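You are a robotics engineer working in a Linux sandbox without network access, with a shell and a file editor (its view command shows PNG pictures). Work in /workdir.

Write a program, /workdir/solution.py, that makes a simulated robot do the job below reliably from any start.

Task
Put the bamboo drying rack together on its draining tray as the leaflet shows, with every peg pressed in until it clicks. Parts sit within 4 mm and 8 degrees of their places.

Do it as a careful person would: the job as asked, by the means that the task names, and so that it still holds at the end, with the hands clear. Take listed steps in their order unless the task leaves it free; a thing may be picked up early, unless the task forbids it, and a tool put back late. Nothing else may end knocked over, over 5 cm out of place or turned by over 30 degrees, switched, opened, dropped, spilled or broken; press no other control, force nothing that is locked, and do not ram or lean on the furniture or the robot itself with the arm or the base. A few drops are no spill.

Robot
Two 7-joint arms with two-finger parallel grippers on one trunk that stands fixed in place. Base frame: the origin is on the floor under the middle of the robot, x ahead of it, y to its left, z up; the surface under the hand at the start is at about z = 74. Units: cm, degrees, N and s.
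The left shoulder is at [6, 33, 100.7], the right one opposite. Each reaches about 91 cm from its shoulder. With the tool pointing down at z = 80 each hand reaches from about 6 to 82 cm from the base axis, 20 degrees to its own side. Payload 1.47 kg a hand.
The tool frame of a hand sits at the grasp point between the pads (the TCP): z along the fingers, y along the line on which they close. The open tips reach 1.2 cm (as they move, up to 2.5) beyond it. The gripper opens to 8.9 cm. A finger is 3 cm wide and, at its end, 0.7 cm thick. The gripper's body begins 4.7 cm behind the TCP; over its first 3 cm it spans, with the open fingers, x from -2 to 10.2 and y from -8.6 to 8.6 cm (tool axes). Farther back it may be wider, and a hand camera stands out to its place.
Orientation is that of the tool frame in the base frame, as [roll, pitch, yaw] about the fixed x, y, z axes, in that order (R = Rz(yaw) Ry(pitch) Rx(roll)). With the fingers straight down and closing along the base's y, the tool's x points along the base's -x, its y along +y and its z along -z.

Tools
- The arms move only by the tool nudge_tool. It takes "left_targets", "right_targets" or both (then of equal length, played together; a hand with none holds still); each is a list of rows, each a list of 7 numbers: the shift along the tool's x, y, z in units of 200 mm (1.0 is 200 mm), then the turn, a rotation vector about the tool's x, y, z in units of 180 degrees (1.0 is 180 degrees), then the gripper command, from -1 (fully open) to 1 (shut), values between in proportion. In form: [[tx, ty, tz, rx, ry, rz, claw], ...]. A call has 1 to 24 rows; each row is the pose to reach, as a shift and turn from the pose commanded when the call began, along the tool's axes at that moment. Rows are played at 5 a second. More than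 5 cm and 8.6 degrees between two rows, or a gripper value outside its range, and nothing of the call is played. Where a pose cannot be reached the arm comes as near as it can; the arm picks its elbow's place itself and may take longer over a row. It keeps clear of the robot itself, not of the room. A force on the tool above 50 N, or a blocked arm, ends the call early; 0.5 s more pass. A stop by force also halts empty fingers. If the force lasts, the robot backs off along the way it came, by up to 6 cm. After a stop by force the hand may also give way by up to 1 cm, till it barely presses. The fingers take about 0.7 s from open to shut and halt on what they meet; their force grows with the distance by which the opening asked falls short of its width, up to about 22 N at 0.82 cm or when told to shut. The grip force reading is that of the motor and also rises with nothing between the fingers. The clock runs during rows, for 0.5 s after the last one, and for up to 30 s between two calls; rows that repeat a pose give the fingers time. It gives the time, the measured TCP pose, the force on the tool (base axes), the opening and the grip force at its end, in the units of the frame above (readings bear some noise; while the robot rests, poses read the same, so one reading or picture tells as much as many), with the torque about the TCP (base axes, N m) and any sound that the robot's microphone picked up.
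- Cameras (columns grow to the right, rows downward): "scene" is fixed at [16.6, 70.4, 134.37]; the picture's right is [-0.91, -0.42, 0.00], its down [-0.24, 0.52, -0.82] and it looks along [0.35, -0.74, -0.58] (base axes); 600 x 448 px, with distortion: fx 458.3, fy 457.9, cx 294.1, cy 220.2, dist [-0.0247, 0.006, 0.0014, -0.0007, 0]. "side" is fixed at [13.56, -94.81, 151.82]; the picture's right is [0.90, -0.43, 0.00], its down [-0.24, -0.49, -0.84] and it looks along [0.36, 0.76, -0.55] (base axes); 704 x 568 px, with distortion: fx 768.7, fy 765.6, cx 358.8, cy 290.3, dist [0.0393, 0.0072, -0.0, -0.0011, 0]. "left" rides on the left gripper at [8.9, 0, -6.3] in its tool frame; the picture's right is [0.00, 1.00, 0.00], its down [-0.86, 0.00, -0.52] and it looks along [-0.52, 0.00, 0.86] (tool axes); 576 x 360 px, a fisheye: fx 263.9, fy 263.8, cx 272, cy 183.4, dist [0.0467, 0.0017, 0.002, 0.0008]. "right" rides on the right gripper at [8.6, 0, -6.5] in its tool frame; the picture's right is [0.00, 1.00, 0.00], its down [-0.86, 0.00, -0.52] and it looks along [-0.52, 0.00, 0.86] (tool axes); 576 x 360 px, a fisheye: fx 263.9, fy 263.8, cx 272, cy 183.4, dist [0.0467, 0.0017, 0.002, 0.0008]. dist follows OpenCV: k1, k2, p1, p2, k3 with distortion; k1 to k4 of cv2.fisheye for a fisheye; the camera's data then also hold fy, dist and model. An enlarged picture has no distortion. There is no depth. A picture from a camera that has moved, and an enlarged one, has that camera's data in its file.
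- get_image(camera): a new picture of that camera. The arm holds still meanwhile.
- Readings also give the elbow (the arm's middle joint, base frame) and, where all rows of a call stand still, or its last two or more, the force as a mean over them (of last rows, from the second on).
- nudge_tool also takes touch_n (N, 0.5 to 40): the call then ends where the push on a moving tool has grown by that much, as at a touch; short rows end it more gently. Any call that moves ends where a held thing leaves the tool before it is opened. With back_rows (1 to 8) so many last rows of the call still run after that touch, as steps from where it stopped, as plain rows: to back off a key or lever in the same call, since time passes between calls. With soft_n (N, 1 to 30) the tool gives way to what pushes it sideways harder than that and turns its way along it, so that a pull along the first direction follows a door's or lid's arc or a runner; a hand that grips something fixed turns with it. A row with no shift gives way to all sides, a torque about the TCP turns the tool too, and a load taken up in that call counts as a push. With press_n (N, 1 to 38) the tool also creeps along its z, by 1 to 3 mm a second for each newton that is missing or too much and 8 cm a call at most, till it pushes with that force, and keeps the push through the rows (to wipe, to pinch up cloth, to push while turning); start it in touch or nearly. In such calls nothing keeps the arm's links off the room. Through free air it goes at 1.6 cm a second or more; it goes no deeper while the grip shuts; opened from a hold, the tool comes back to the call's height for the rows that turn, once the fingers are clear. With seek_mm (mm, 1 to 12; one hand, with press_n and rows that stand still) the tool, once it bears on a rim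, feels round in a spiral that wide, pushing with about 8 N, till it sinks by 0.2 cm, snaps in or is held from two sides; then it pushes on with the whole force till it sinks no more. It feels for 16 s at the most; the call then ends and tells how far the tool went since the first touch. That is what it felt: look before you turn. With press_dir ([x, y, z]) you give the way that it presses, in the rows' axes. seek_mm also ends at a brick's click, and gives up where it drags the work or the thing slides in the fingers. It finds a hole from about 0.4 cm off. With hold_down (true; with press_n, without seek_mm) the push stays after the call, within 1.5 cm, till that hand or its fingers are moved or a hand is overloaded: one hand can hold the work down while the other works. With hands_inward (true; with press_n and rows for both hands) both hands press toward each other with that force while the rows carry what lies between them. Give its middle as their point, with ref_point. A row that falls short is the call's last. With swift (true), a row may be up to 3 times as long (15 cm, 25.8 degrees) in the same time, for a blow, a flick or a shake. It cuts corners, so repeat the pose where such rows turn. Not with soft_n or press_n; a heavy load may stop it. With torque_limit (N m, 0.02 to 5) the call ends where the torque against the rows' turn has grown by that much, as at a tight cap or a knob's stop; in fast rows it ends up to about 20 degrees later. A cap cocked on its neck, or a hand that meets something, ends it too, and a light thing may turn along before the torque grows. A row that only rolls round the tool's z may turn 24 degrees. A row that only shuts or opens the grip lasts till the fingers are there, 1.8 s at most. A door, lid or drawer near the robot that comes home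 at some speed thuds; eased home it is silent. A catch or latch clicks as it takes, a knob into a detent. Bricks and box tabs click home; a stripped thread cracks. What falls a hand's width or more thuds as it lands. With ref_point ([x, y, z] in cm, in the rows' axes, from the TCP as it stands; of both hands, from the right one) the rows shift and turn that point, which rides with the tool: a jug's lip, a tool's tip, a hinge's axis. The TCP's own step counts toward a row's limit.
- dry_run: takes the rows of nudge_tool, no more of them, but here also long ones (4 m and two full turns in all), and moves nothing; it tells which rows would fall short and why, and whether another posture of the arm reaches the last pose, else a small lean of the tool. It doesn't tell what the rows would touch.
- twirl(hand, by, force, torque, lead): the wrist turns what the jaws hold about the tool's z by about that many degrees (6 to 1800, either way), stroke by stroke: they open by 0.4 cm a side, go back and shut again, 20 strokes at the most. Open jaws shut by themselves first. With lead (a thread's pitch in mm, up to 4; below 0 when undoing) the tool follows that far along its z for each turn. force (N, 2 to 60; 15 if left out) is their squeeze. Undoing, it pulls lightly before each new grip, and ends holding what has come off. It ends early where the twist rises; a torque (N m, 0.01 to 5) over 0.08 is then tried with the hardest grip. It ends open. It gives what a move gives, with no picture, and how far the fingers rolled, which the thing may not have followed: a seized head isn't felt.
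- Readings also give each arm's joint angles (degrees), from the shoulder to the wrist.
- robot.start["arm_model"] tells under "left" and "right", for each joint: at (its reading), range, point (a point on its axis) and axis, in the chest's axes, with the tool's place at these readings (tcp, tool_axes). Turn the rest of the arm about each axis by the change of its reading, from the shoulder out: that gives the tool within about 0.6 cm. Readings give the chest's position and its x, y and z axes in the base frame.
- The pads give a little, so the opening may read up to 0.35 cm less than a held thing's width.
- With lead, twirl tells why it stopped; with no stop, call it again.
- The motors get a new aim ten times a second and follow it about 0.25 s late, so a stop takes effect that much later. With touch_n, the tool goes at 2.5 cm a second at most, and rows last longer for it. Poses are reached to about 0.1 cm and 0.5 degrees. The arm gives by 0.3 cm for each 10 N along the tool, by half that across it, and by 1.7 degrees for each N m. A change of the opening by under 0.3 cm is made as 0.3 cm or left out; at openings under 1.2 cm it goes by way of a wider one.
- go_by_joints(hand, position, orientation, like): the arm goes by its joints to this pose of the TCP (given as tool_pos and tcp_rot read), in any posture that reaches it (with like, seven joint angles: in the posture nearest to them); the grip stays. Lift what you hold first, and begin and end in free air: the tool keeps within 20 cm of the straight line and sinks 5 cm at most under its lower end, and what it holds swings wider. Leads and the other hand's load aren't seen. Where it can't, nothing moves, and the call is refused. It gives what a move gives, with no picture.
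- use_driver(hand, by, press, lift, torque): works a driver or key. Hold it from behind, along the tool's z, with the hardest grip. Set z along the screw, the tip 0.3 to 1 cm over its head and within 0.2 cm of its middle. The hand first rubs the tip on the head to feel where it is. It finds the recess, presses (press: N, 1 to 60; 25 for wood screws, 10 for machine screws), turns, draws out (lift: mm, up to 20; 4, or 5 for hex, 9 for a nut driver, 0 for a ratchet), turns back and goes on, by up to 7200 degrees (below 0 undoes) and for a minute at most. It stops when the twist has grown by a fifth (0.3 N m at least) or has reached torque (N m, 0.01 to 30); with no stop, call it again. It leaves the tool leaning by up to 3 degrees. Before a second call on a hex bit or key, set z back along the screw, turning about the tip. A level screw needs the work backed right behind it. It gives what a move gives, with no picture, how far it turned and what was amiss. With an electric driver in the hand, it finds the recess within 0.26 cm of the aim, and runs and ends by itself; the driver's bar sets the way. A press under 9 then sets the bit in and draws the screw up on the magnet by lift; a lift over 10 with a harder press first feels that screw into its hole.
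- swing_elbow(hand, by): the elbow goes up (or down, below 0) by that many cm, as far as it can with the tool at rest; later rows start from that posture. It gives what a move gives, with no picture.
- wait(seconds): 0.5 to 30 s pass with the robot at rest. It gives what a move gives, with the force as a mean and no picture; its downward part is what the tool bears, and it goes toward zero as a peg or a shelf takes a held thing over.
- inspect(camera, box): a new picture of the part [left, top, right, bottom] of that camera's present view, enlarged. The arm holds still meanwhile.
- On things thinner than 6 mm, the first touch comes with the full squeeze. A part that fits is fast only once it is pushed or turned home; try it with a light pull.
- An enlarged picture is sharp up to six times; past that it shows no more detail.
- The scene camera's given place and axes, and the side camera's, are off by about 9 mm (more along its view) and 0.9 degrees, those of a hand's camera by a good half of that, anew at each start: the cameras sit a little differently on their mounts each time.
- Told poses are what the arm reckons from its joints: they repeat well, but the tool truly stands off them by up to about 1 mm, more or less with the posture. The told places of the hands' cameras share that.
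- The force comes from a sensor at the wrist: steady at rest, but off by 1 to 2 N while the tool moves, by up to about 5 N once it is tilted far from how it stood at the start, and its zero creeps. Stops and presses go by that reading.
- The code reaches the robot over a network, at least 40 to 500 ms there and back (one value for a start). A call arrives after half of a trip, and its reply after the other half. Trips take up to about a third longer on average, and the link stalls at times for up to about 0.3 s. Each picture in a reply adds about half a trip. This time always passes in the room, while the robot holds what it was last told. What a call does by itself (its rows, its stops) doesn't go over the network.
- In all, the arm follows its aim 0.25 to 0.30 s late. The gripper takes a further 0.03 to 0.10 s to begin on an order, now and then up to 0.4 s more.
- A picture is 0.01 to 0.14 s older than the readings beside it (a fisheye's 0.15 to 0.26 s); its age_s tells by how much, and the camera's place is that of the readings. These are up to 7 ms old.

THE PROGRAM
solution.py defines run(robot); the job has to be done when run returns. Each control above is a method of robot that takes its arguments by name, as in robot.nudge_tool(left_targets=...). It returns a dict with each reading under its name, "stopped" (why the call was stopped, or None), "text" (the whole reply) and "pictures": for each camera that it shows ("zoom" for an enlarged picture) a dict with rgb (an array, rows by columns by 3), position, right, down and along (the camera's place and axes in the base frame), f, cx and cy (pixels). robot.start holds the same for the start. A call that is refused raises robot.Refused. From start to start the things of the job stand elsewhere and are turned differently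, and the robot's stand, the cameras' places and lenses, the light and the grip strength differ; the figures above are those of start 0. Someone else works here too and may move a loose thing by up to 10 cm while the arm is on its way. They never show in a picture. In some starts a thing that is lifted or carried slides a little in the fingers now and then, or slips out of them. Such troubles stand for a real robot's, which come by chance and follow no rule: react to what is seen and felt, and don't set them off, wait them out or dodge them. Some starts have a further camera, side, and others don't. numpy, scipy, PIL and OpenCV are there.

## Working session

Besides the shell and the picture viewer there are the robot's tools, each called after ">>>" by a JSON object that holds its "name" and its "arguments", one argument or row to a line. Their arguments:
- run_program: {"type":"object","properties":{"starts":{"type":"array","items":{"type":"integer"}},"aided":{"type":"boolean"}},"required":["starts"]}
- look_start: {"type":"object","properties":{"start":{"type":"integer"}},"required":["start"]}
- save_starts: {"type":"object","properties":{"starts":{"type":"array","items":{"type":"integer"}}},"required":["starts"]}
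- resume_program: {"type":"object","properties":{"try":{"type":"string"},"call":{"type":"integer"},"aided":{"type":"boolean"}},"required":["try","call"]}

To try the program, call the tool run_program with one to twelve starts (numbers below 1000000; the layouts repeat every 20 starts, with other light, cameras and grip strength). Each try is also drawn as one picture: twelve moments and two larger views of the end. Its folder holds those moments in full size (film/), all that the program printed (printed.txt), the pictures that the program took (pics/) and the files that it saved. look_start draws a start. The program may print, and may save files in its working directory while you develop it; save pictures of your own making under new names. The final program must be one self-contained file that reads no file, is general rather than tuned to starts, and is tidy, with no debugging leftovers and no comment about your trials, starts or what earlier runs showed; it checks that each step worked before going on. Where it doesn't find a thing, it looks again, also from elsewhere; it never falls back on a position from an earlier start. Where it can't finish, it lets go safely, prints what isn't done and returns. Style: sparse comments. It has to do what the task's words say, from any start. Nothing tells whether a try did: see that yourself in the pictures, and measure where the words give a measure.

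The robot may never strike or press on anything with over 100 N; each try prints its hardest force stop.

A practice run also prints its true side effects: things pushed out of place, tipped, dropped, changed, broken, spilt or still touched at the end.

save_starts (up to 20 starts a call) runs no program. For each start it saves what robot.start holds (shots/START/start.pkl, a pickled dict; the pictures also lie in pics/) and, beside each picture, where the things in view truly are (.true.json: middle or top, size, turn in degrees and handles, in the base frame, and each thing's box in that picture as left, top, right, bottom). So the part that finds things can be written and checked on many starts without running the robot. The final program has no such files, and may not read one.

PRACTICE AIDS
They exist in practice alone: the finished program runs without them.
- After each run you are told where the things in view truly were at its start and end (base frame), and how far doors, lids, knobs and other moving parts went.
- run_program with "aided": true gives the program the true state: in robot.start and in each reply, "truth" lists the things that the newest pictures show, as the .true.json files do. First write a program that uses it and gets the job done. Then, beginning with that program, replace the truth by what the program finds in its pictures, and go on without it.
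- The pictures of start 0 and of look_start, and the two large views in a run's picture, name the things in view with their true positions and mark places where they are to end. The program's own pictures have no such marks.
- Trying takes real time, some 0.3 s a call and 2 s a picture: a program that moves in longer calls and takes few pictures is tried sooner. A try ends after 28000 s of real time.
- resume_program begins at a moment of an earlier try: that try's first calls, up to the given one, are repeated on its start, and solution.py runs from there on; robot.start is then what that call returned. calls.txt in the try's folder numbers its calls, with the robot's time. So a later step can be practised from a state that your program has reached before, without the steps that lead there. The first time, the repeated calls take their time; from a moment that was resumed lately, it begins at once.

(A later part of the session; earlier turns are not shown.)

>>> {"name": "run_program", "arguments": {
  "starts": [500,501,502,503,504,505,506,507,508,509]
}}

```text
start 500: the program ran to its end; ended at 610 s after 292 calls; force stops 0; side effects: none; picture: runs/026_start500/film.png
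truly, at the start (base frame, cm): notched rail middle [38.6, -1.6, 75.6], turned -85.0 degrees; notched rail middle [45.3, 3.5, 75.6], turned -81.0 degrees; drilled slat middle [40.7, 29.5, 75.0], turned -1.0 degrees; drilled slat middle [46.4, 28.0, 75.0], turned -3.0 degrees; drilled slat middle [52.5, 25.6, 75.0], turned 4.0 degrees; drilled slat middle [57.8, 26.6, 75.0], turned 2.0 degrees; cup shelf middle [69.3, 24.1, 74.8], turned -84.0 degrees; chopstick cup middle [76.6, -10.1, 79.0], turned -35.0 degrees; bamboo peg middle [49.9, -25.7, 79.1], turned -81.0 degrees; bamboo peg middle [50.6, -30.2, 79.1], turned -81.0 degrees; bamboo peg middle [54.3, -25.0, 79.1], turned -81.0 degrees; bamboo peg middle [55.0, -29.5, 79.1], turned -81.0 degrees; bamboo peg middle [58.6, -24.3, 79.1], turned -81.0 degrees; bamboo peg middle [59.3, -28.7, 79.1], turned -81.0 degrees; bamboo peg middle [62.9, -23.6, 79.1], turned -81.0 degrees; bamboo peg middle [63.7, -28.0, 79.1], turned -81.0 degrees
truly, at the end (base frame, cm): notched rail middle [54.2, 1.2, 76.0], turned -90.0 degrees; notched rail middle [66.2, 1.2, 76.0], turned -90.0 degrees; drilled slat middle [60.2, 7.4, 77.2], turned 90.0 degrees; drilled slat middle [60.1, 3.0, 77.2], turned 90.0 degrees; drilled slat middle [60.1, 11.8, 77.2], turned 90.0 degrees; drilled slat middle [60.1, -1.4, 77.2], turned 90.0 degrees; cup shelf middle [60.3, -7.6, 77.0], turned -90.0 degrees; chopstick cup middle [60.4, -7.6, 79.4], turned -66.0 degrees; bamboo peg middle [63.2, 7.4, 81.5], turned -3.0 degrees; bamboo peg middle [57.2, 7.4, 81.5], turned -50.0 degrees; bamboo peg middle [63.1, 3.0, 81.5], turned -63.0 degrees; bamboo peg middle [57.1, 3.0, 81.5], turned -51.0 degrees; bamboo peg middle [63.1, 11.8,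 81.5], turned -51.0 degrees; bamboo peg middle [57.1, 11.9, 81.5], turned 70.0 degrees; bamboo peg middle [63.1, -1.4, 81.5], turned -50.0 degrees; bamboo peg middle [57.1, -1.4, 81.5], turned -50.0 degrees
The rack is assembled.

start 501: the program ran to its end; ended at 602 s after 277 calls; force stops 0; side effects: none; picture: runs/026_start501/film.png
truly, at the start (base frame, cm): notched rail middle [35.1, -1.4, 75.6], turned -90.0 degrees; notched rail middle [41.0, -0.1, 75.6], turned -83.0 degrees; drilled slat middle [37.0, 26.7, 75.0], turned 1.0 degrees; drilled slat middle [41.6, 23.3, 75.0], turned 1.0 degrees; drilled slat middle [45.4, 31.1, 75.0], turned -3.0 degrees; drilled slat middle [52.3, 26.8, 75.0], turned -6.0 degrees; cup shelf middle [64.6, 27.4, 74.8], turned 42.0 degrees; chopstick cup middle [68.7, -4.5, 79.0], turned -94.0 degrees; bamboo peg middle [50.1, -17.0, 79.1], turned -120.0 degrees; bamboo peg middle [47.8, -20.9, 79.1], turned -120.0 degrees; bamboo peg middle [53.9, -19.3, 79.1], turned -120.0 degrees; bamboo peg middle [51.6, -23.1, 79.1], turned -120.0 degrees; bamboo peg middle [57.7, -21.5, 79.1], turned -120.0 degrees; bamboo peg middle [55.4, -25.4, 79.1], turned -120.0 degrees; bamboo peg middle [61.5, -23.7, 79.1], turned -120.0 degrees; bamboo peg middle [59.2, -27.6, 79.1], turned -120.0 degrees
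truly, at the end (base frame, cm): notched rail middle [49.2, 1.3, 76.0], turned -90.0 degrees; notched rail middle [61.2, 1.3, 76.0], turned -90.0 degrees; drilled slat middle [55.1, 11.9, 77.2], turned 90.0 degrees; drilled slat middle [55.2, 3.2, 77.2], turned 90.0 degrees; drilled slat middle [55.2, -1.2, 77.2], turned -90.0 degrees; drilled slat middle [55.2, 7.6, 77.2], turned 90.0 degrees; cup shelf middle [55.2, -7.4, 77.0], turned 90.0 degrees; chopstick cup middle [55.3, -7.4, 79.4], turned -99.0 degrees; bamboo peg middle [58.1, 11.9, 81.5], turned -6.0 degrees; bamboo peg middle [52.1, 11.9, 81.5], turned -104.0 degrees; bamboo peg middle [58.2, 7.6, 81.5], turned -83.0 degrees; bamboo peg middle [52.2, 7.6, 81.5], turned -90.0 degrees; bamboo peg middle [52.2, 3.2, 81.5], turned -103.0 degrees; bamboo peg middle [52.2, -1.2, 81.6], turned -87.0 degrees; bamboo peg middle [58.2, 3.2, 81.5], turned -90.0 degrees; bamboo peg middle [58.2, -1.2, 81.5], turned -89.0 degrees
The rack is assembled.

start 502: the program ran to its end; ended at 716 s after 308 calls; force stops 0; side effects: none; picture: runs/026_start502/film.png
truly, at the start (base frame, cm): notched rail middle [39.2, 6.4, 75.6], turned -81.0 degrees; notched rail middle [45.2, 4.1, 75.6], turned -90.0 degrees; drilled slat middle [39.7, 32.3, 75.0], turned 165.0 degrees; drilled slat middle [47.3, 35.1, 75.0], turned -6.0 degrees; drilled slat middle [52.7, 30.5, 75.0], turned 172.0 degrees; drilled slat middle [57.4, 32.1, 75.0], turned 0.0 degrees; cup shelf middle [69.6, 32.4, 74.8], turned 127.0 degrees; chopstick cup middle [64.8, -19.0, 79.0], turned -107.0 degrees; bamboo peg middle [40.0, -18.2, 79.1], turned -76.0 degrees; bamboo peg middle [41.1, -22.6, 79.1], turned -76.0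 degrees; bamboo peg middle [44.3, -17.2, 79.1], turned -76.0 degrees; bamboo peg middle [45.4, -21.5, 79.1], turned -76.0 degrees; bamboo peg middle [48.6, -16.1, 79.1], turned -76.0 degrees; bamboo peg middle [49.6, -20.5, 79.1], turned -76.0 degrees; bamboo peg middle [52.9, -15.1, 79.1], turned -76.0 degrees; bamboo peg middle [53.9, -19.5, 79.1], turned -76.0 degrees
truly, at the end (base frame, cm): notched rail middle [66.2, 6.3, 76.0], turned -90.0 degrees; notched rail middle [54.2, 6.3, 76.0], turned -90.0 degrees; drilled slat middle [60.3, 16.8, 77.2], turned 90.0 degrees; drilled slat middle [60.3, 12.5, 77.2], turned -90.0 degrees; drilled slat middle [60.3, 8.0, 77.2], turned 90.0 degrees; drilled slat middle [60.3, 3.6, 77.2], turned 90.0 degrees; cup shelf middle [60.3, -2.5, 77.0], turned 90.0 degrees; chopstick cup middle [60.3, -2.5, 79.4], turned -89.0 degrees; bamboo peg middle [63.3, 8.0, 81.5], turned -11.0 degrees; bamboo peg middle [63.3, 3.6, 81.5], turned -47.0 degrees; bamboo peg middle [57.3, 8.0, 81.5], turned 64.0 degrees; bamboo peg middle [57.3, 3.6, 81.5], turned -60.0 degrees; bamboo peg middle [57.3, 16.8, 81.5], turned 2.0 degrees; bamboo peg middle [57.3, 12.5, 81.5], turned 61.0 degrees; bamboo peg middle [63.3, 16.8, 81.5], turned -11.0 degrees; bamboo peg middle [63.3, 12.5, 81.6], turned -47.0 degrees
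The rack is assembled.

start 503: the program ran to its end; ended at 892 s after 359 calls; force stops 0; side effects: none; picture: runs/026_start503/film.png
truly, at the start (base frame, cm): notched rail middle [39.0, 2.2, 75.6], turned -96.0 degrees; notched rail middle [45.4, -1.6, 75.6], turned -82.0 degrees; drilled slat middle [39.2, 30.8, 75.0], turned 0.0 degrees; drilled slat middle [44.5, 28.3, 75.0], turned 13.0 degrees; drilled slat middle [50.2, 27.7, 75.0], turned 2.0 degrees; drilled slat middle [61.7, 28.6, 75.0], turned -16.0 degrees; cup shelf middle [70.9, 26.4, 74.8], turned -3.0 degrees; chopstick cup middle [71.3, -25.3, 79.0], turned 33.0 degrees; bamboo peg middle [47.3, -19.6, 79.1], turned -93.0 degrees; bamboo peg middle [47.1, -24.1, 79.1], turned -93.0 degrees; bamboo peg middle [51.7, -19.9, 79.1], turned -93.0 degrees; bamboo peg middle [51.5, -24.3, 79.1], turned -93.0 degrees; bamboo peg middle [56.1, -20.1, 79.1], turned -93.0 degrees; bamboo peg middle [55.9, -24.6, 79.1], turned -93.0 degrees; bamboo peg middle [60.5, -20.3, 79.1], turned -93.0 degrees; bamboo peg middle [60.3, -24.8, 79.1], turned -93.0 degrees
truly, at the end (base frame, cm): notched rail middle [54.2, 1.1, 76.0], turned -90.0 degrees; notched rail middle [66.2, 1.1, 76.0], turned -90.0 degrees; drilled slat middle [60.2, -1.4, 77.2], turned 90.0 degrees; drilled slat middle [60.2, 11.7, 77.2], turned 90.0 degrees; drilled slat middle [60.1, 2.9, 77.2], turned 90.0 degrees; drilled slat middle [60.2, 7.3, 77.2], turned -90.0 degrees; cup shelf middle [60.3, -7.7, 77.0], turned 90.0 degrees; chopstick cup middle [60.4, -7.8, 79.4], turned 102.0 degrees; bamboo peg middle [57.2, -1.4, 81.5], turned 10.0 degrees; bamboo peg middle [63.2, -1.5, 81.5], turned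 -74.0 degrees; bamboo peg middle [57.1, 2.9, 81.5], turned -76.0 degrees; bamboo peg middle [63.1, 2.9, 81.5], turned -96.0 degrees; bamboo peg middle [63.2, 11.7, 81.5], turned -51.0 degrees; bamboo peg middle [57.2, 11.7, 81.5], turned 58.0 degrees; bamboo peg middle [63.2, 7.3, 81.5], turned -27.0 degrees; bamboo peg middle [57.2, 7.3, 81.5], turned -63.0 degrees
The rack is assembled.

start 504: the program ran to its end; ended at 604 s after 284 calls; force stops 0; side effects: none; picture: runs/026_start504/film.png
truly, at the start (base frame, cm): notched rail middle [50.9, 6.2, 75.6], turned -84.0 degrees; notched rail middle [56.3, 8.4, 75.6], turned -86.0 degrees; drilled slat middle [50.3, 33.7, 75.0], turned 7.0 degrees; drilled slat middle [56.9, 35.3, 75.0], turned -10.0 degrees; drilled slat middle [62.9, 32.3, 75.0], turned -2.0 degrees; drilled slat middle [70.5, 31.3, 75.0], turned 6.0 degrees; cup shelf middle [78.7, 32.0, 74.8], turned 166.0 degrees; chopstick cup middle [81.3, -14.4, 79.0], turned -127.0 degrees; bamboo peg middle [57.2, -15.5, 79.1], turned -90.0 degrees; bamboo peg middle [57.2, -20.0, 79.1], turned -90.0 degrees; bamboo peg middle [61.6, -15.5, 79.1], turned -90.0 degrees; bamboo peg middle [61.6, -20.0, 79.1], turned -90.0 degrees; bamboo peg middle [66.0, -15.5, 79.1], turned -90.0 degrees; bamboo peg middle [66.0, -20.0, 79.1], turned -90.0 degrees; bamboo peg middle [70.4, -15.5, 79.1], turned -90.0 degrees; bamboo peg middle [70.4, -20.0, 79.1], turned -90.0 degrees
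truly, at the end (base frame, cm): notched rail middle [76.2, 6.2, 76.0], turned -90.0 degrees; notched rail middle [64.2, 6.3, 76.0], turned -90.0 degrees; drilled slat middle [70.2, 8.1, 77.2], turned 90.0 degrees; drilled slat middle [70.2, 16.9, 77.2], turned -90.0 degrees; drilled slat middle [70.3, 3.7, 77.2], turned -90.0 degrees; drilled slat middle [70.2, 12.5, 77.2], turned 90.0 degrees; cup shelf middle [70.2, -2.6, 77.0], turned 90.0 degrees; chopstick cup middle [70.3, -2.5, 79.4], turned -109.0 degrees; bamboo peg middle [73.2, 16.9, 81.5], turned -84.0 degrees; bamboo peg middle [67.2, 12.5, 81.5], turned -25.0 degrees; bamboo peg middle [67.2, 16.9, 81.5], turned -94.0 degrees; bamboo peg middle [73.2, 8.1, 81.6], turned -26.0 degrees; bamboo peg middle [73.2, 12.5, 81.5], turned -38.0 degrees; bamboo peg middle [67.2, 3.7, 81.5], turned -12.0 degrees; bamboo peg middle [67.2, 8.1, 81.5], turned -37.0 degrees; bamboo peg middle [73.2, 3.7, 81.5], turned -72.0 degrees
The rack is assembled.

start 505: the program ran to its end; ended at 769 s after 393 calls; force stops 0; side effects: none; picture: runs/026_start505/film.png
truly, at the start (base frame, cm): notched rail middle [39.2, 8.3, 75.6], turned -96.0 degrees; notched rail middle [46.0, 7.1, 75.6], turned -95.0 degrees; drilled slat middle [38.9, 32.9, 75.0], turned -10.0 degrees; drilled slat middle [45.8, 35.5, 75.0], turned -1.0 degrees; drilled slat middle [50.9, 34.7, 75.0], turned 8.0 degrees; drilled slat middle [57.5, 34.2, 75.0], turned 11.0 degrees; cup shelf middle [65.0, 32.0, 74.8], turned -2.0 degrees; chopstick cup middle [75.6, -22.5, 79.0], turned 148.0 degrees; bamboo peg middle [40.8, -16.8, 79.1], turned -83.0 degrees; bamboo peg middle [41.4, -21.3, 79.1], turned -83.0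 degrees; bamboo peg middle [45.2, -16.3, 79.1], turned -83.0 degrees; bamboo peg middle [45.7, -20.8, 79.1], turned -83.0 degrees; bamboo peg middle [49.6, -15.8, 79.1], turned -83.0 degrees; bamboo peg middle [50.1, -20.3, 79.1], turned -83.0 degrees; bamboo peg middle [54.0, -15.3, 79.1], turned -83.0 degrees; bamboo peg middle [54.5, -19.8, 79.1], turned -83.0 degrees
truly, at the end (base frame, cm): notched rail middle [54.2, 6.3, 76.0], turned -90.0 degrees; notched rail middle [66.2, 6.3, 76.0], turned -90.0 degrees; drilled slat middle [60.3, 12.5, 77.2], turned -90.0 degrees; drilled slat middle [60.3, 3.7, 77.2], turned -90.0 degrees; drilled slat middle [60.2, 8.1, 77.2], turned 90.0 degrees; drilled slat middle [60.2, 16.9, 77.2], turned 90.0 degrees; cup shelf middle [60.2, -2.5, 77.0], turned -90.0 degrees; chopstick cup middle [60.2, -2.5, 79.4], turned 130.0 degrees; bamboo peg middle [63.2, 16.9, 81.5], turned -17.0 degrees; bamboo peg middle [57.2, 3.7, 81.5], turned -65.0 degrees; bamboo peg middle [63.3, 3.7, 81.5], turned -66.0 degrees; bamboo peg middle [57.2, 8.1, 81.5], turned -65.0 degrees; bamboo peg middle [63.3, 12.5, 81.5], turned -53.0 degrees; bamboo peg middle [57.3, 12.5, 81.5], turned 56.0 degrees; bamboo peg middle [57.2, 16.9, 81.5], turned -53.0 degrees; bamboo peg middle [63.2, 8.1, 81.5], turned -5.0 degrees
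The rack is assembled.

start 506: the program ran to its end; ended at 609 s after 278 calls; force stops 0; side effects: none; picture: runs/026_start506/film.png
truly, at the start (base frame, cm): notched rail middle [36.0, 14.1, 75.6], turned 92.0 degrees; notched rail middle [43.6, 2.1, 75.6], turned 74.0 degrees; drilled slat middle [40.7, 29.8, 75.0], turned -6.0 degrees; drilled slat middle [46.3, 27.2, 75.0], turned 6.0 degrees; drilled slat middle [52.3, 28.3, 75.0], turned 4.0 degrees; drilled slat middle [58.5, 29.1, 75.0], turned -1.0 degrees; cup shelf middle [68.5, 29.0, 74.8], turned 2.0 degrees; chopstick cup middle [58.9, -22.3, 79.0], turned -78.0 degrees; bamboo peg middle [38.5, -19.6, 79.1], turned -90.0 degrees; bamboo peg middle [38.5, -24.1, 79.1], turned -90.0 degrees; bamboo peg middle [42.9, -19.7, 79.1], turned -90.0 degrees; bamboo peg middle [42.9, -24.2, 79.1], turned -90.0 degrees; bamboo peg middle [47.3, -19.7, 79.1], turned -90.0 degrees; bamboo peg middle [47.3, -24.2, 79.1], turned -90.0 degrees; bamboo peg middle [51.7, -19.7, 79.1], turned -90.0 degrees; bamboo peg middle [51.7, -24.2, 79.1], turned -90.0 degrees
truly, at the end (base frame, cm): notched rail middle [54.2, 1.4, 76.0], turned -90.0 degrees; notched rail middle [66.2, 1.4, 76.0], turned -90.0 degrees; drilled slat middle [60.2, -1.2, 77.2], turned -90.0 degrees; drilled slat middle [60.1, 11.9, 77.2], turned 90.0 degrees; drilled slat middle [60.2, 7.6, 77.2], turned 90.0 degrees; drilled slat middle [60.1, 3.2, 77.2], turned 90.0 degrees; cup shelf middle [60.2, -7.4, 77.0], turned 90.0 degrees; chopstick cup middle [60.3, -7.4, 79.4], turned -72.0 degrees; bamboo peg middle [57.1, -1.2, 81.5], turned -84.0 degrees; bamboo peg middle [63.1, -1.2, 81.5], turned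 -59.0 degrees; bamboo peg middle [63.1, 3.2, 81.5], turned -84.0 degrees; bamboo peg middle [57.1, 3.2, 81.5], turned -72.0 degrees; bamboo peg middle [63.1, 11.9, 81.5], turned -60.0 degrees; bamboo peg middle [63.2, 7.6, 81.5], turned -24.0 degrees; bamboo peg middle [57.1, 11.9, 81.5], turned 48.0 degrees; bamboo peg middle [57.2, 7.6, 81.5], turned -72.0 degrees
The rack is assembled.

start 507: the program ran to its end; ended at 631 s after 294 calls; force stops 0; side effects: none; picture: runs/026_start507/film.png
truly, at the start (base frame, cm): notched rail middle [34.9, 0.6, 75.6], turned -86.0 degrees; notched rail middle [40.0, -0.3, 75.6], turned -88.0 degrees; drilled slat middle [34.7, 25.2, 75.0], turned 4.0 degrees; drilled slat middle [49.0, 27.0, 75.0], turned 0.0 degrees; drilled slat middle [69.6, 8.9, 75.0], turned -164.0 degrees; drilled slat middle [54.6, 27.9, 75.0], turned 2.0 degrees; cup shelf middle [66.3, 31.0, 74.8], turned 101.0 degrees; chopstick cup middle [69.8, -11.1, 79.0], turned 174.0 degrees; bamboo peg middle [40.2, -20.3, 79.1], turned -85.0 degrees; bamboo peg middle [40.6, -24.7, 79.1], turned -85.0 degrees; bamboo peg middle [44.6, -19.9, 79.1], turned -85.0 degrees; bamboo peg middle [45.0, -24.4, 79.1], turned -85.0 degrees; bamboo peg middle [49.0, -19.5, 79.1], turned -85.0 degrees; bamboo peg middle [49.4, -24.0, 79.1], turned -85.0 degrees; bamboo peg middle [53.4, -19.2, 79.1], turned -85.0 degrees; bamboo peg middle [53.7, -23.6, 79.1], turned -85.0 degrees
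truly, at the end (base frame, cm): notched rail middle [61.2, 1.3, 76.0], turned -90.0 degrees; notched rail middle [49.2, 1.3, 76.0], turned -90.0 degrees; drilled slat middle [55.2, 11.9, 77.2], turned 90.0 degrees; drilled slat middle [55.2, 7.5, 77.2], turned 90.0 degrees; drilled slat middle [55.3, -1.3, 77.2], turned -90.0 degrees; drilled slat middle [55.2, 3.1, 77.2], turned 90.0 degrees; cup shelf middle [55.2, -7.5, 77.0], turned 90.0 degrees; chopstick cup middle [55.2, -7.7, 79.4], turned -168.0 degrees; bamboo peg middle [52.2, 3.1, 81.5], turned -67.0 degrees; bamboo peg middle [58.2, -1.3, 81.5], turned -67.0 degrees; bamboo peg middle [58.2, 7.5, 81.5], turned 65.0 degrees; bamboo peg middle [52.2, -1.3, 81.5], turned -68.0 degrees; bamboo peg middle [52.2, 7.5, 81.5], turned -55.0 degrees; bamboo peg middle [58.2, 3.1, 81.5], turned -68.0 degrees; bamboo peg middle [58.2, 11.9, 81.5], turned 40.0 degrees; bamboo peg middle [52.1, 11.9, 81.5], turned -55.0 degrees
The rack is assembled.

start 508: the program ran to its end; ended at 696 s after 327 calls; force stops 0; side effects: none; picture: runs/026_start508/film.png
truly, at the start (base frame, cm): notched rail middle [50.7, -3.0, 75.6], turned 92.0 degrees; notched rail middle [55.9, -3.3, 75.6], turned -84.0 degrees; drilled slat middle [49.4, 27.3, 75.0], turned 1.0 degrees; drilled slat middle [55.4, 26.3, 75.0], turned 17.0 degrees; drilled slat middle [64.9, 28.4, 75.0], turned -15.0 degrees; drilled slat middle [71.5, 26.0, 75.0], turned 177.0 degrees; cup shelf middle [81.4, 26.5, 74.8], turned -166.0 degrees; chopstick cup middle [83.1, -21.2, 79.0], turned 27.0 degrees; bamboo peg middle [61.9, -23.6, 79.1], turned -69.0 degrees; bamboo peg middle [63.5, -27.8, 79.1], turned -69.0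 degrees; bamboo peg middle [66.0, -22.0, 79.1], turned -69.0 degrees; bamboo peg middle [67.6, -26.2, 79.1], turned -69.0 degrees; bamboo peg middle [70.1, -20.4, 79.1], turned -69.0 degrees; bamboo peg middle [71.7, -24.6, 79.1], turned -69.0 degrees; bamboo peg middle [74.2, -18.8, 79.1], turned -69.0 degrees; bamboo peg middle [75.8, -23.0, 79.1], turned -69.0 degrees
truly, at the end (base frame, cm): notched rail middle [64.2, 1.3, 76.0], turned -90.0 degrees; notched rail middle [76.2, 1.3, 76.0], turned -90.0 degrees; drilled slat middle [70.1, 3.1, 77.2], turned 90.0 degrees; drilled slat middle [70.1, 11.9, 77.2], turned 90.0 degrees; drilled slat middle [70.1, 7.5, 77.2], turned -90.0 degrees; drilled slat middle [70.3, -1.3, 77.2], turned -90.0 degrees; cup shelf middle [70.2, -7.5, 77.0], turned -90.0 degrees; chopstick cup middle [70.2, -7.5, 79.4], turned 46.0 degrees; bamboo peg middle [73.1, 11.9, 81.5], turned -3.0 degrees; bamboo peg middle [67.2, -1.3, 81.5], turned -27.0 degrees; bamboo peg middle [67.1, 11.9, 81.5], turned 11.0 degrees; bamboo peg middle [73.1, 7.5, 81.5], turned -38.0 degrees; bamboo peg middle [67.1, 7.5, 81.5], turned -14.0 degrees; bamboo peg middle [73.1, 3.1, 81.5], turned 8.0 degrees; bamboo peg middle [73.2, -1.3, 81.5], turned -14.0 degrees; bamboo peg middle [67.1, 3.1, 81.5], turned -26.0 degrees
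The rack is assembled.

start 509: the program ran to its end; ended at 587 s after 288 calls; force stops 0; side effects: none; picture: runs/026_start509/film.png
truly, at the start (base frame, cm): notched rail middle [44.2, -6.2, 75.6], turned -93.0 degrees; notched rail middle [51.5, -3.5, 75.6], turned -88.0 degrees; drilled slat middle [44.3, 19.5, 75.0], turned 12.0 degrees; drilled slat middle [51.2, 24.7, 75.0], turned 12.0 degrees; drilled slat middle [56.9, 21.5, 75.0], turned -1.0 degrees; drilled slat middle [63.3, 22.1, 75.0], turned 3.0 degrees; cup shelf middle [71.9, 23.4, 74.8], turned 4.0 degrees; chopstick cup middle [62.9, -35.0, 79.0], turned 116.0 degrees; bamboo peg middle [46.5, -23.0, 79.1], turned -90.0 degrees; bamboo peg middle [46.5, -27.5, 79.1], turned -90.0 degrees; bamboo peg middle [50.9, -23.0, 79.1], turned -90.0 degrees; bamboo peg middle [50.9, -27.5, 79.1], turned -90.0 degrees; bamboo peg middle [55.3, -23.0, 79.1], turned -90.0 degrees; bamboo peg middle [55.3, -27.5, 79.1], turned -90.0 degrees; bamboo peg middle [59.7, -23.0, 79.1], turned -90.0 degrees; bamboo peg middle [59.7, -27.5, 79.1], turned -90.0 degrees
truly, at the end (base frame, cm): notched rail middle [71.2, -3.6, 76.0], turned -90.0 degrees; notched rail middle [59.2, -3.6, 76.0], turned -90.0 degrees; drilled slat middle [65.3, 2.6, 77.2], turned 90.0 degrees; drilled slat middle [65.1, 7.0, 77.2], turned 90.0 degrees; drilled slat middle [65.3, -6.1, 77.2], turned 90.0 degrees; drilled slat middle [65.2, -1.8, 77.2], turned 90.0 degrees; cup shelf middle [65.3, -12.4, 77.0], turned 90.0 degrees; chopstick cup middle [65.3, -12.5, 79.4], turned 135.0 degrees; bamboo peg middle [62.2, -1.8, 81.5], turned -71.0 degrees; bamboo peg middle [68.2, -1.8, 81.5],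 turned -45.0 degrees; bamboo peg middle [62.3, 2.6, 81.5], turned -71.0 degrees; bamboo peg middle [68.3, 2.6, 81.5], turned -12.0 degrees; bamboo peg middle [62.1, 7.0, 81.5], turned -47.0 degrees; bamboo peg middle [62.3, -6.2, 81.5], turned -72.0 degrees; bamboo peg middle [68.1, 7.0, 81.5], turned -48.0 degrees; bamboo peg middle [68.3, -6.1, 81.5], turned -60.0 degrees
The rack is assembled.
```

View /workdir/runs/026_start503/film.png

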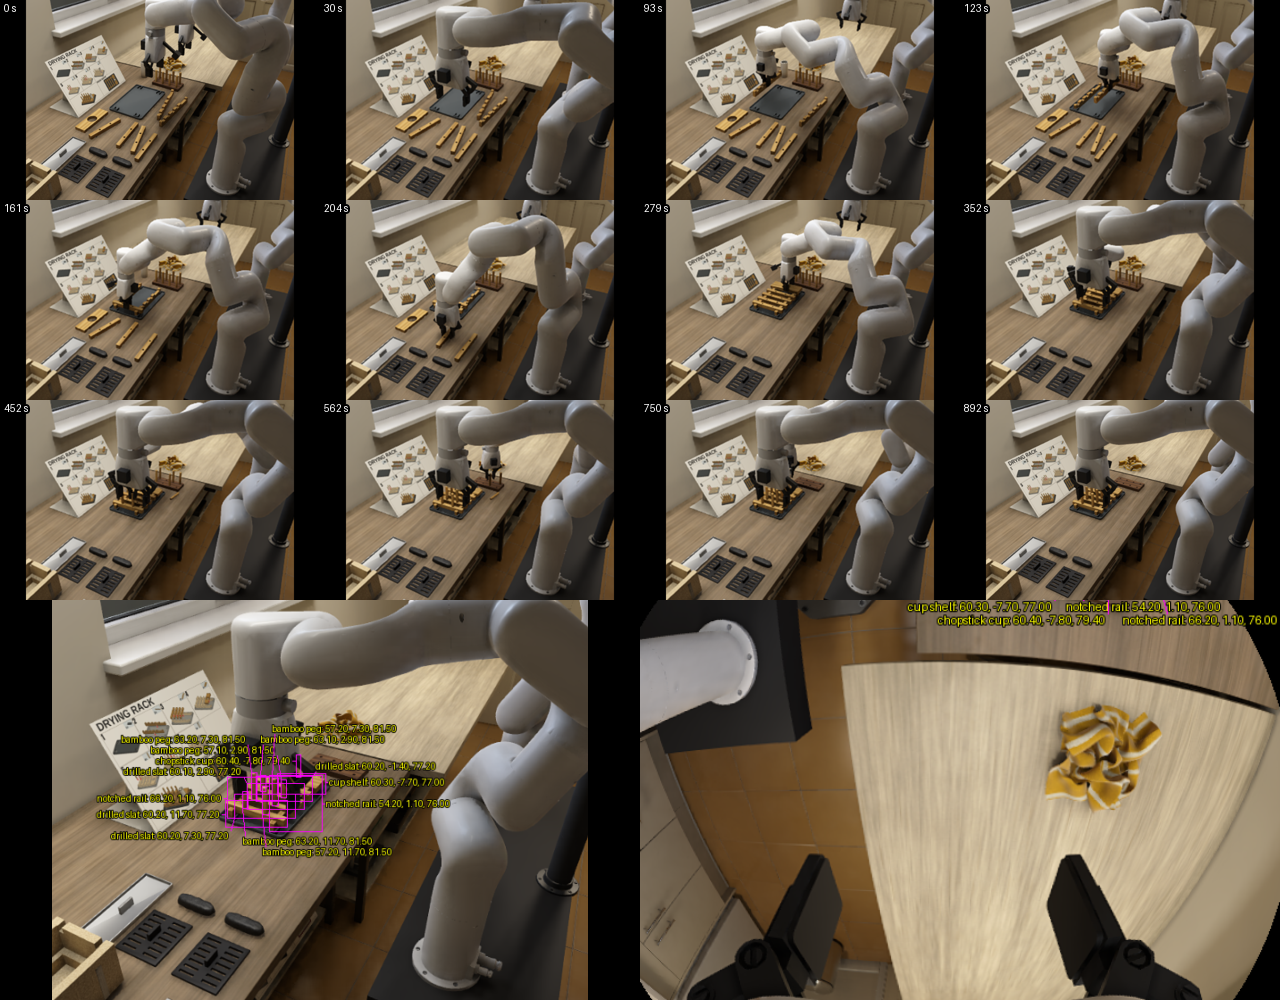

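```bash
cd /workdir; ls runs/026_start503 runs/026_start503/film; head -c 1500 runs/026_start503/calls.txt; grep -o "snap\|thud\|click\|crack" runs/026_start50*/calls.txt | sort | uniq -c
```

```text
runs/026_start503:
calls.txt
film
film.png
pics
printed.txt
solution.py

runs/026_start503/film:
00_0s.png
01_30s.png
02_93s.png
03_123s.png
04_161s.png
05_204s.png
06_279s.png
07_352s.png
08_452s.png
09_562s.png
10_750s.png
11_892s.png
1 3.8 s nudge_tool
2 7.4 s nudge_tool
3 9.5 s go_by_joints
4 12.5 s nudge_tool
5 12.7 s get_image
6 16.0 s nudge_tool
7 16.3 s get_image
8 19.6 s nudge_tool
9 19.9 s get_image
10 23.7 s nudge_tool
11 23.9 s get_image
12 29.9 s nudge_tool
13 33.0 s nudge_tool
14 33.3 s get_image
15 36.6 s nudge_tool
16 36.8 s get_image
17 40.1 s nudge_tool
18 40.4 s get_image
19 44.1 s nudge_tool
20 44.3 s get_image
21 79.8 s nudge_tool
22 80.1 s get_image
23 84.8 s nudge_tool
24 86.4 s nudge_tool
25 86.6 s get_image
26 92.6 s nudge_tool
27 92.9 s get_image
28 97.2 s nudge_tool
29 101.5 s nudge_tool
30 102.9 s nudge_tool
31 104.3 s nudge_tool
32 106.5 s nudge_tool
33 106.8 s get_image
34 109.8 s nudge_tool
35 110.0 s get_image
36 114.9 s nudge_tool
37 116.3 s nudge_tool
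38 116.5 s get_image
39 122.9 s nudge_tool
40 123.2 s get_image
41 127.7 s nudge_tool
42 131.9 s nudge_tool
43 133.3 s nudge_tool
44 134.7 s nudge_tool
45 136.9 s nudge_tool
46 137.2 s get_image
47 140.7 s nudge_tool
48 140.9 s get_image
49 146.0 s nudge_tool
50 147.4 s nudge_tool
51 147.7 s get_image
52 151.8 s nudge_tool
53 152.1 s get_image
54 156.8 s nudge_tool
55 161.5 s nudge_tool
56 162.9 s nudge_tool
57 164.3 s nudge_tool
58 165.9 s nudge_tool
59 166.1 s get_image
60 170.3 s nudge_tool
61 170.6 s get_image
62 175.5 s nudge_tool
63 176.9 s nudge_tool
64 177.2 s get_image
65 181.4 s nudge_tool
66 181.7 s get_image
67 185.6 s nudge_tool
68 190.0 s nudge_tool
69 191.4 s nudge_tool
70 192.8 s nudge_tool
71 194.4 s nudge_tool
```

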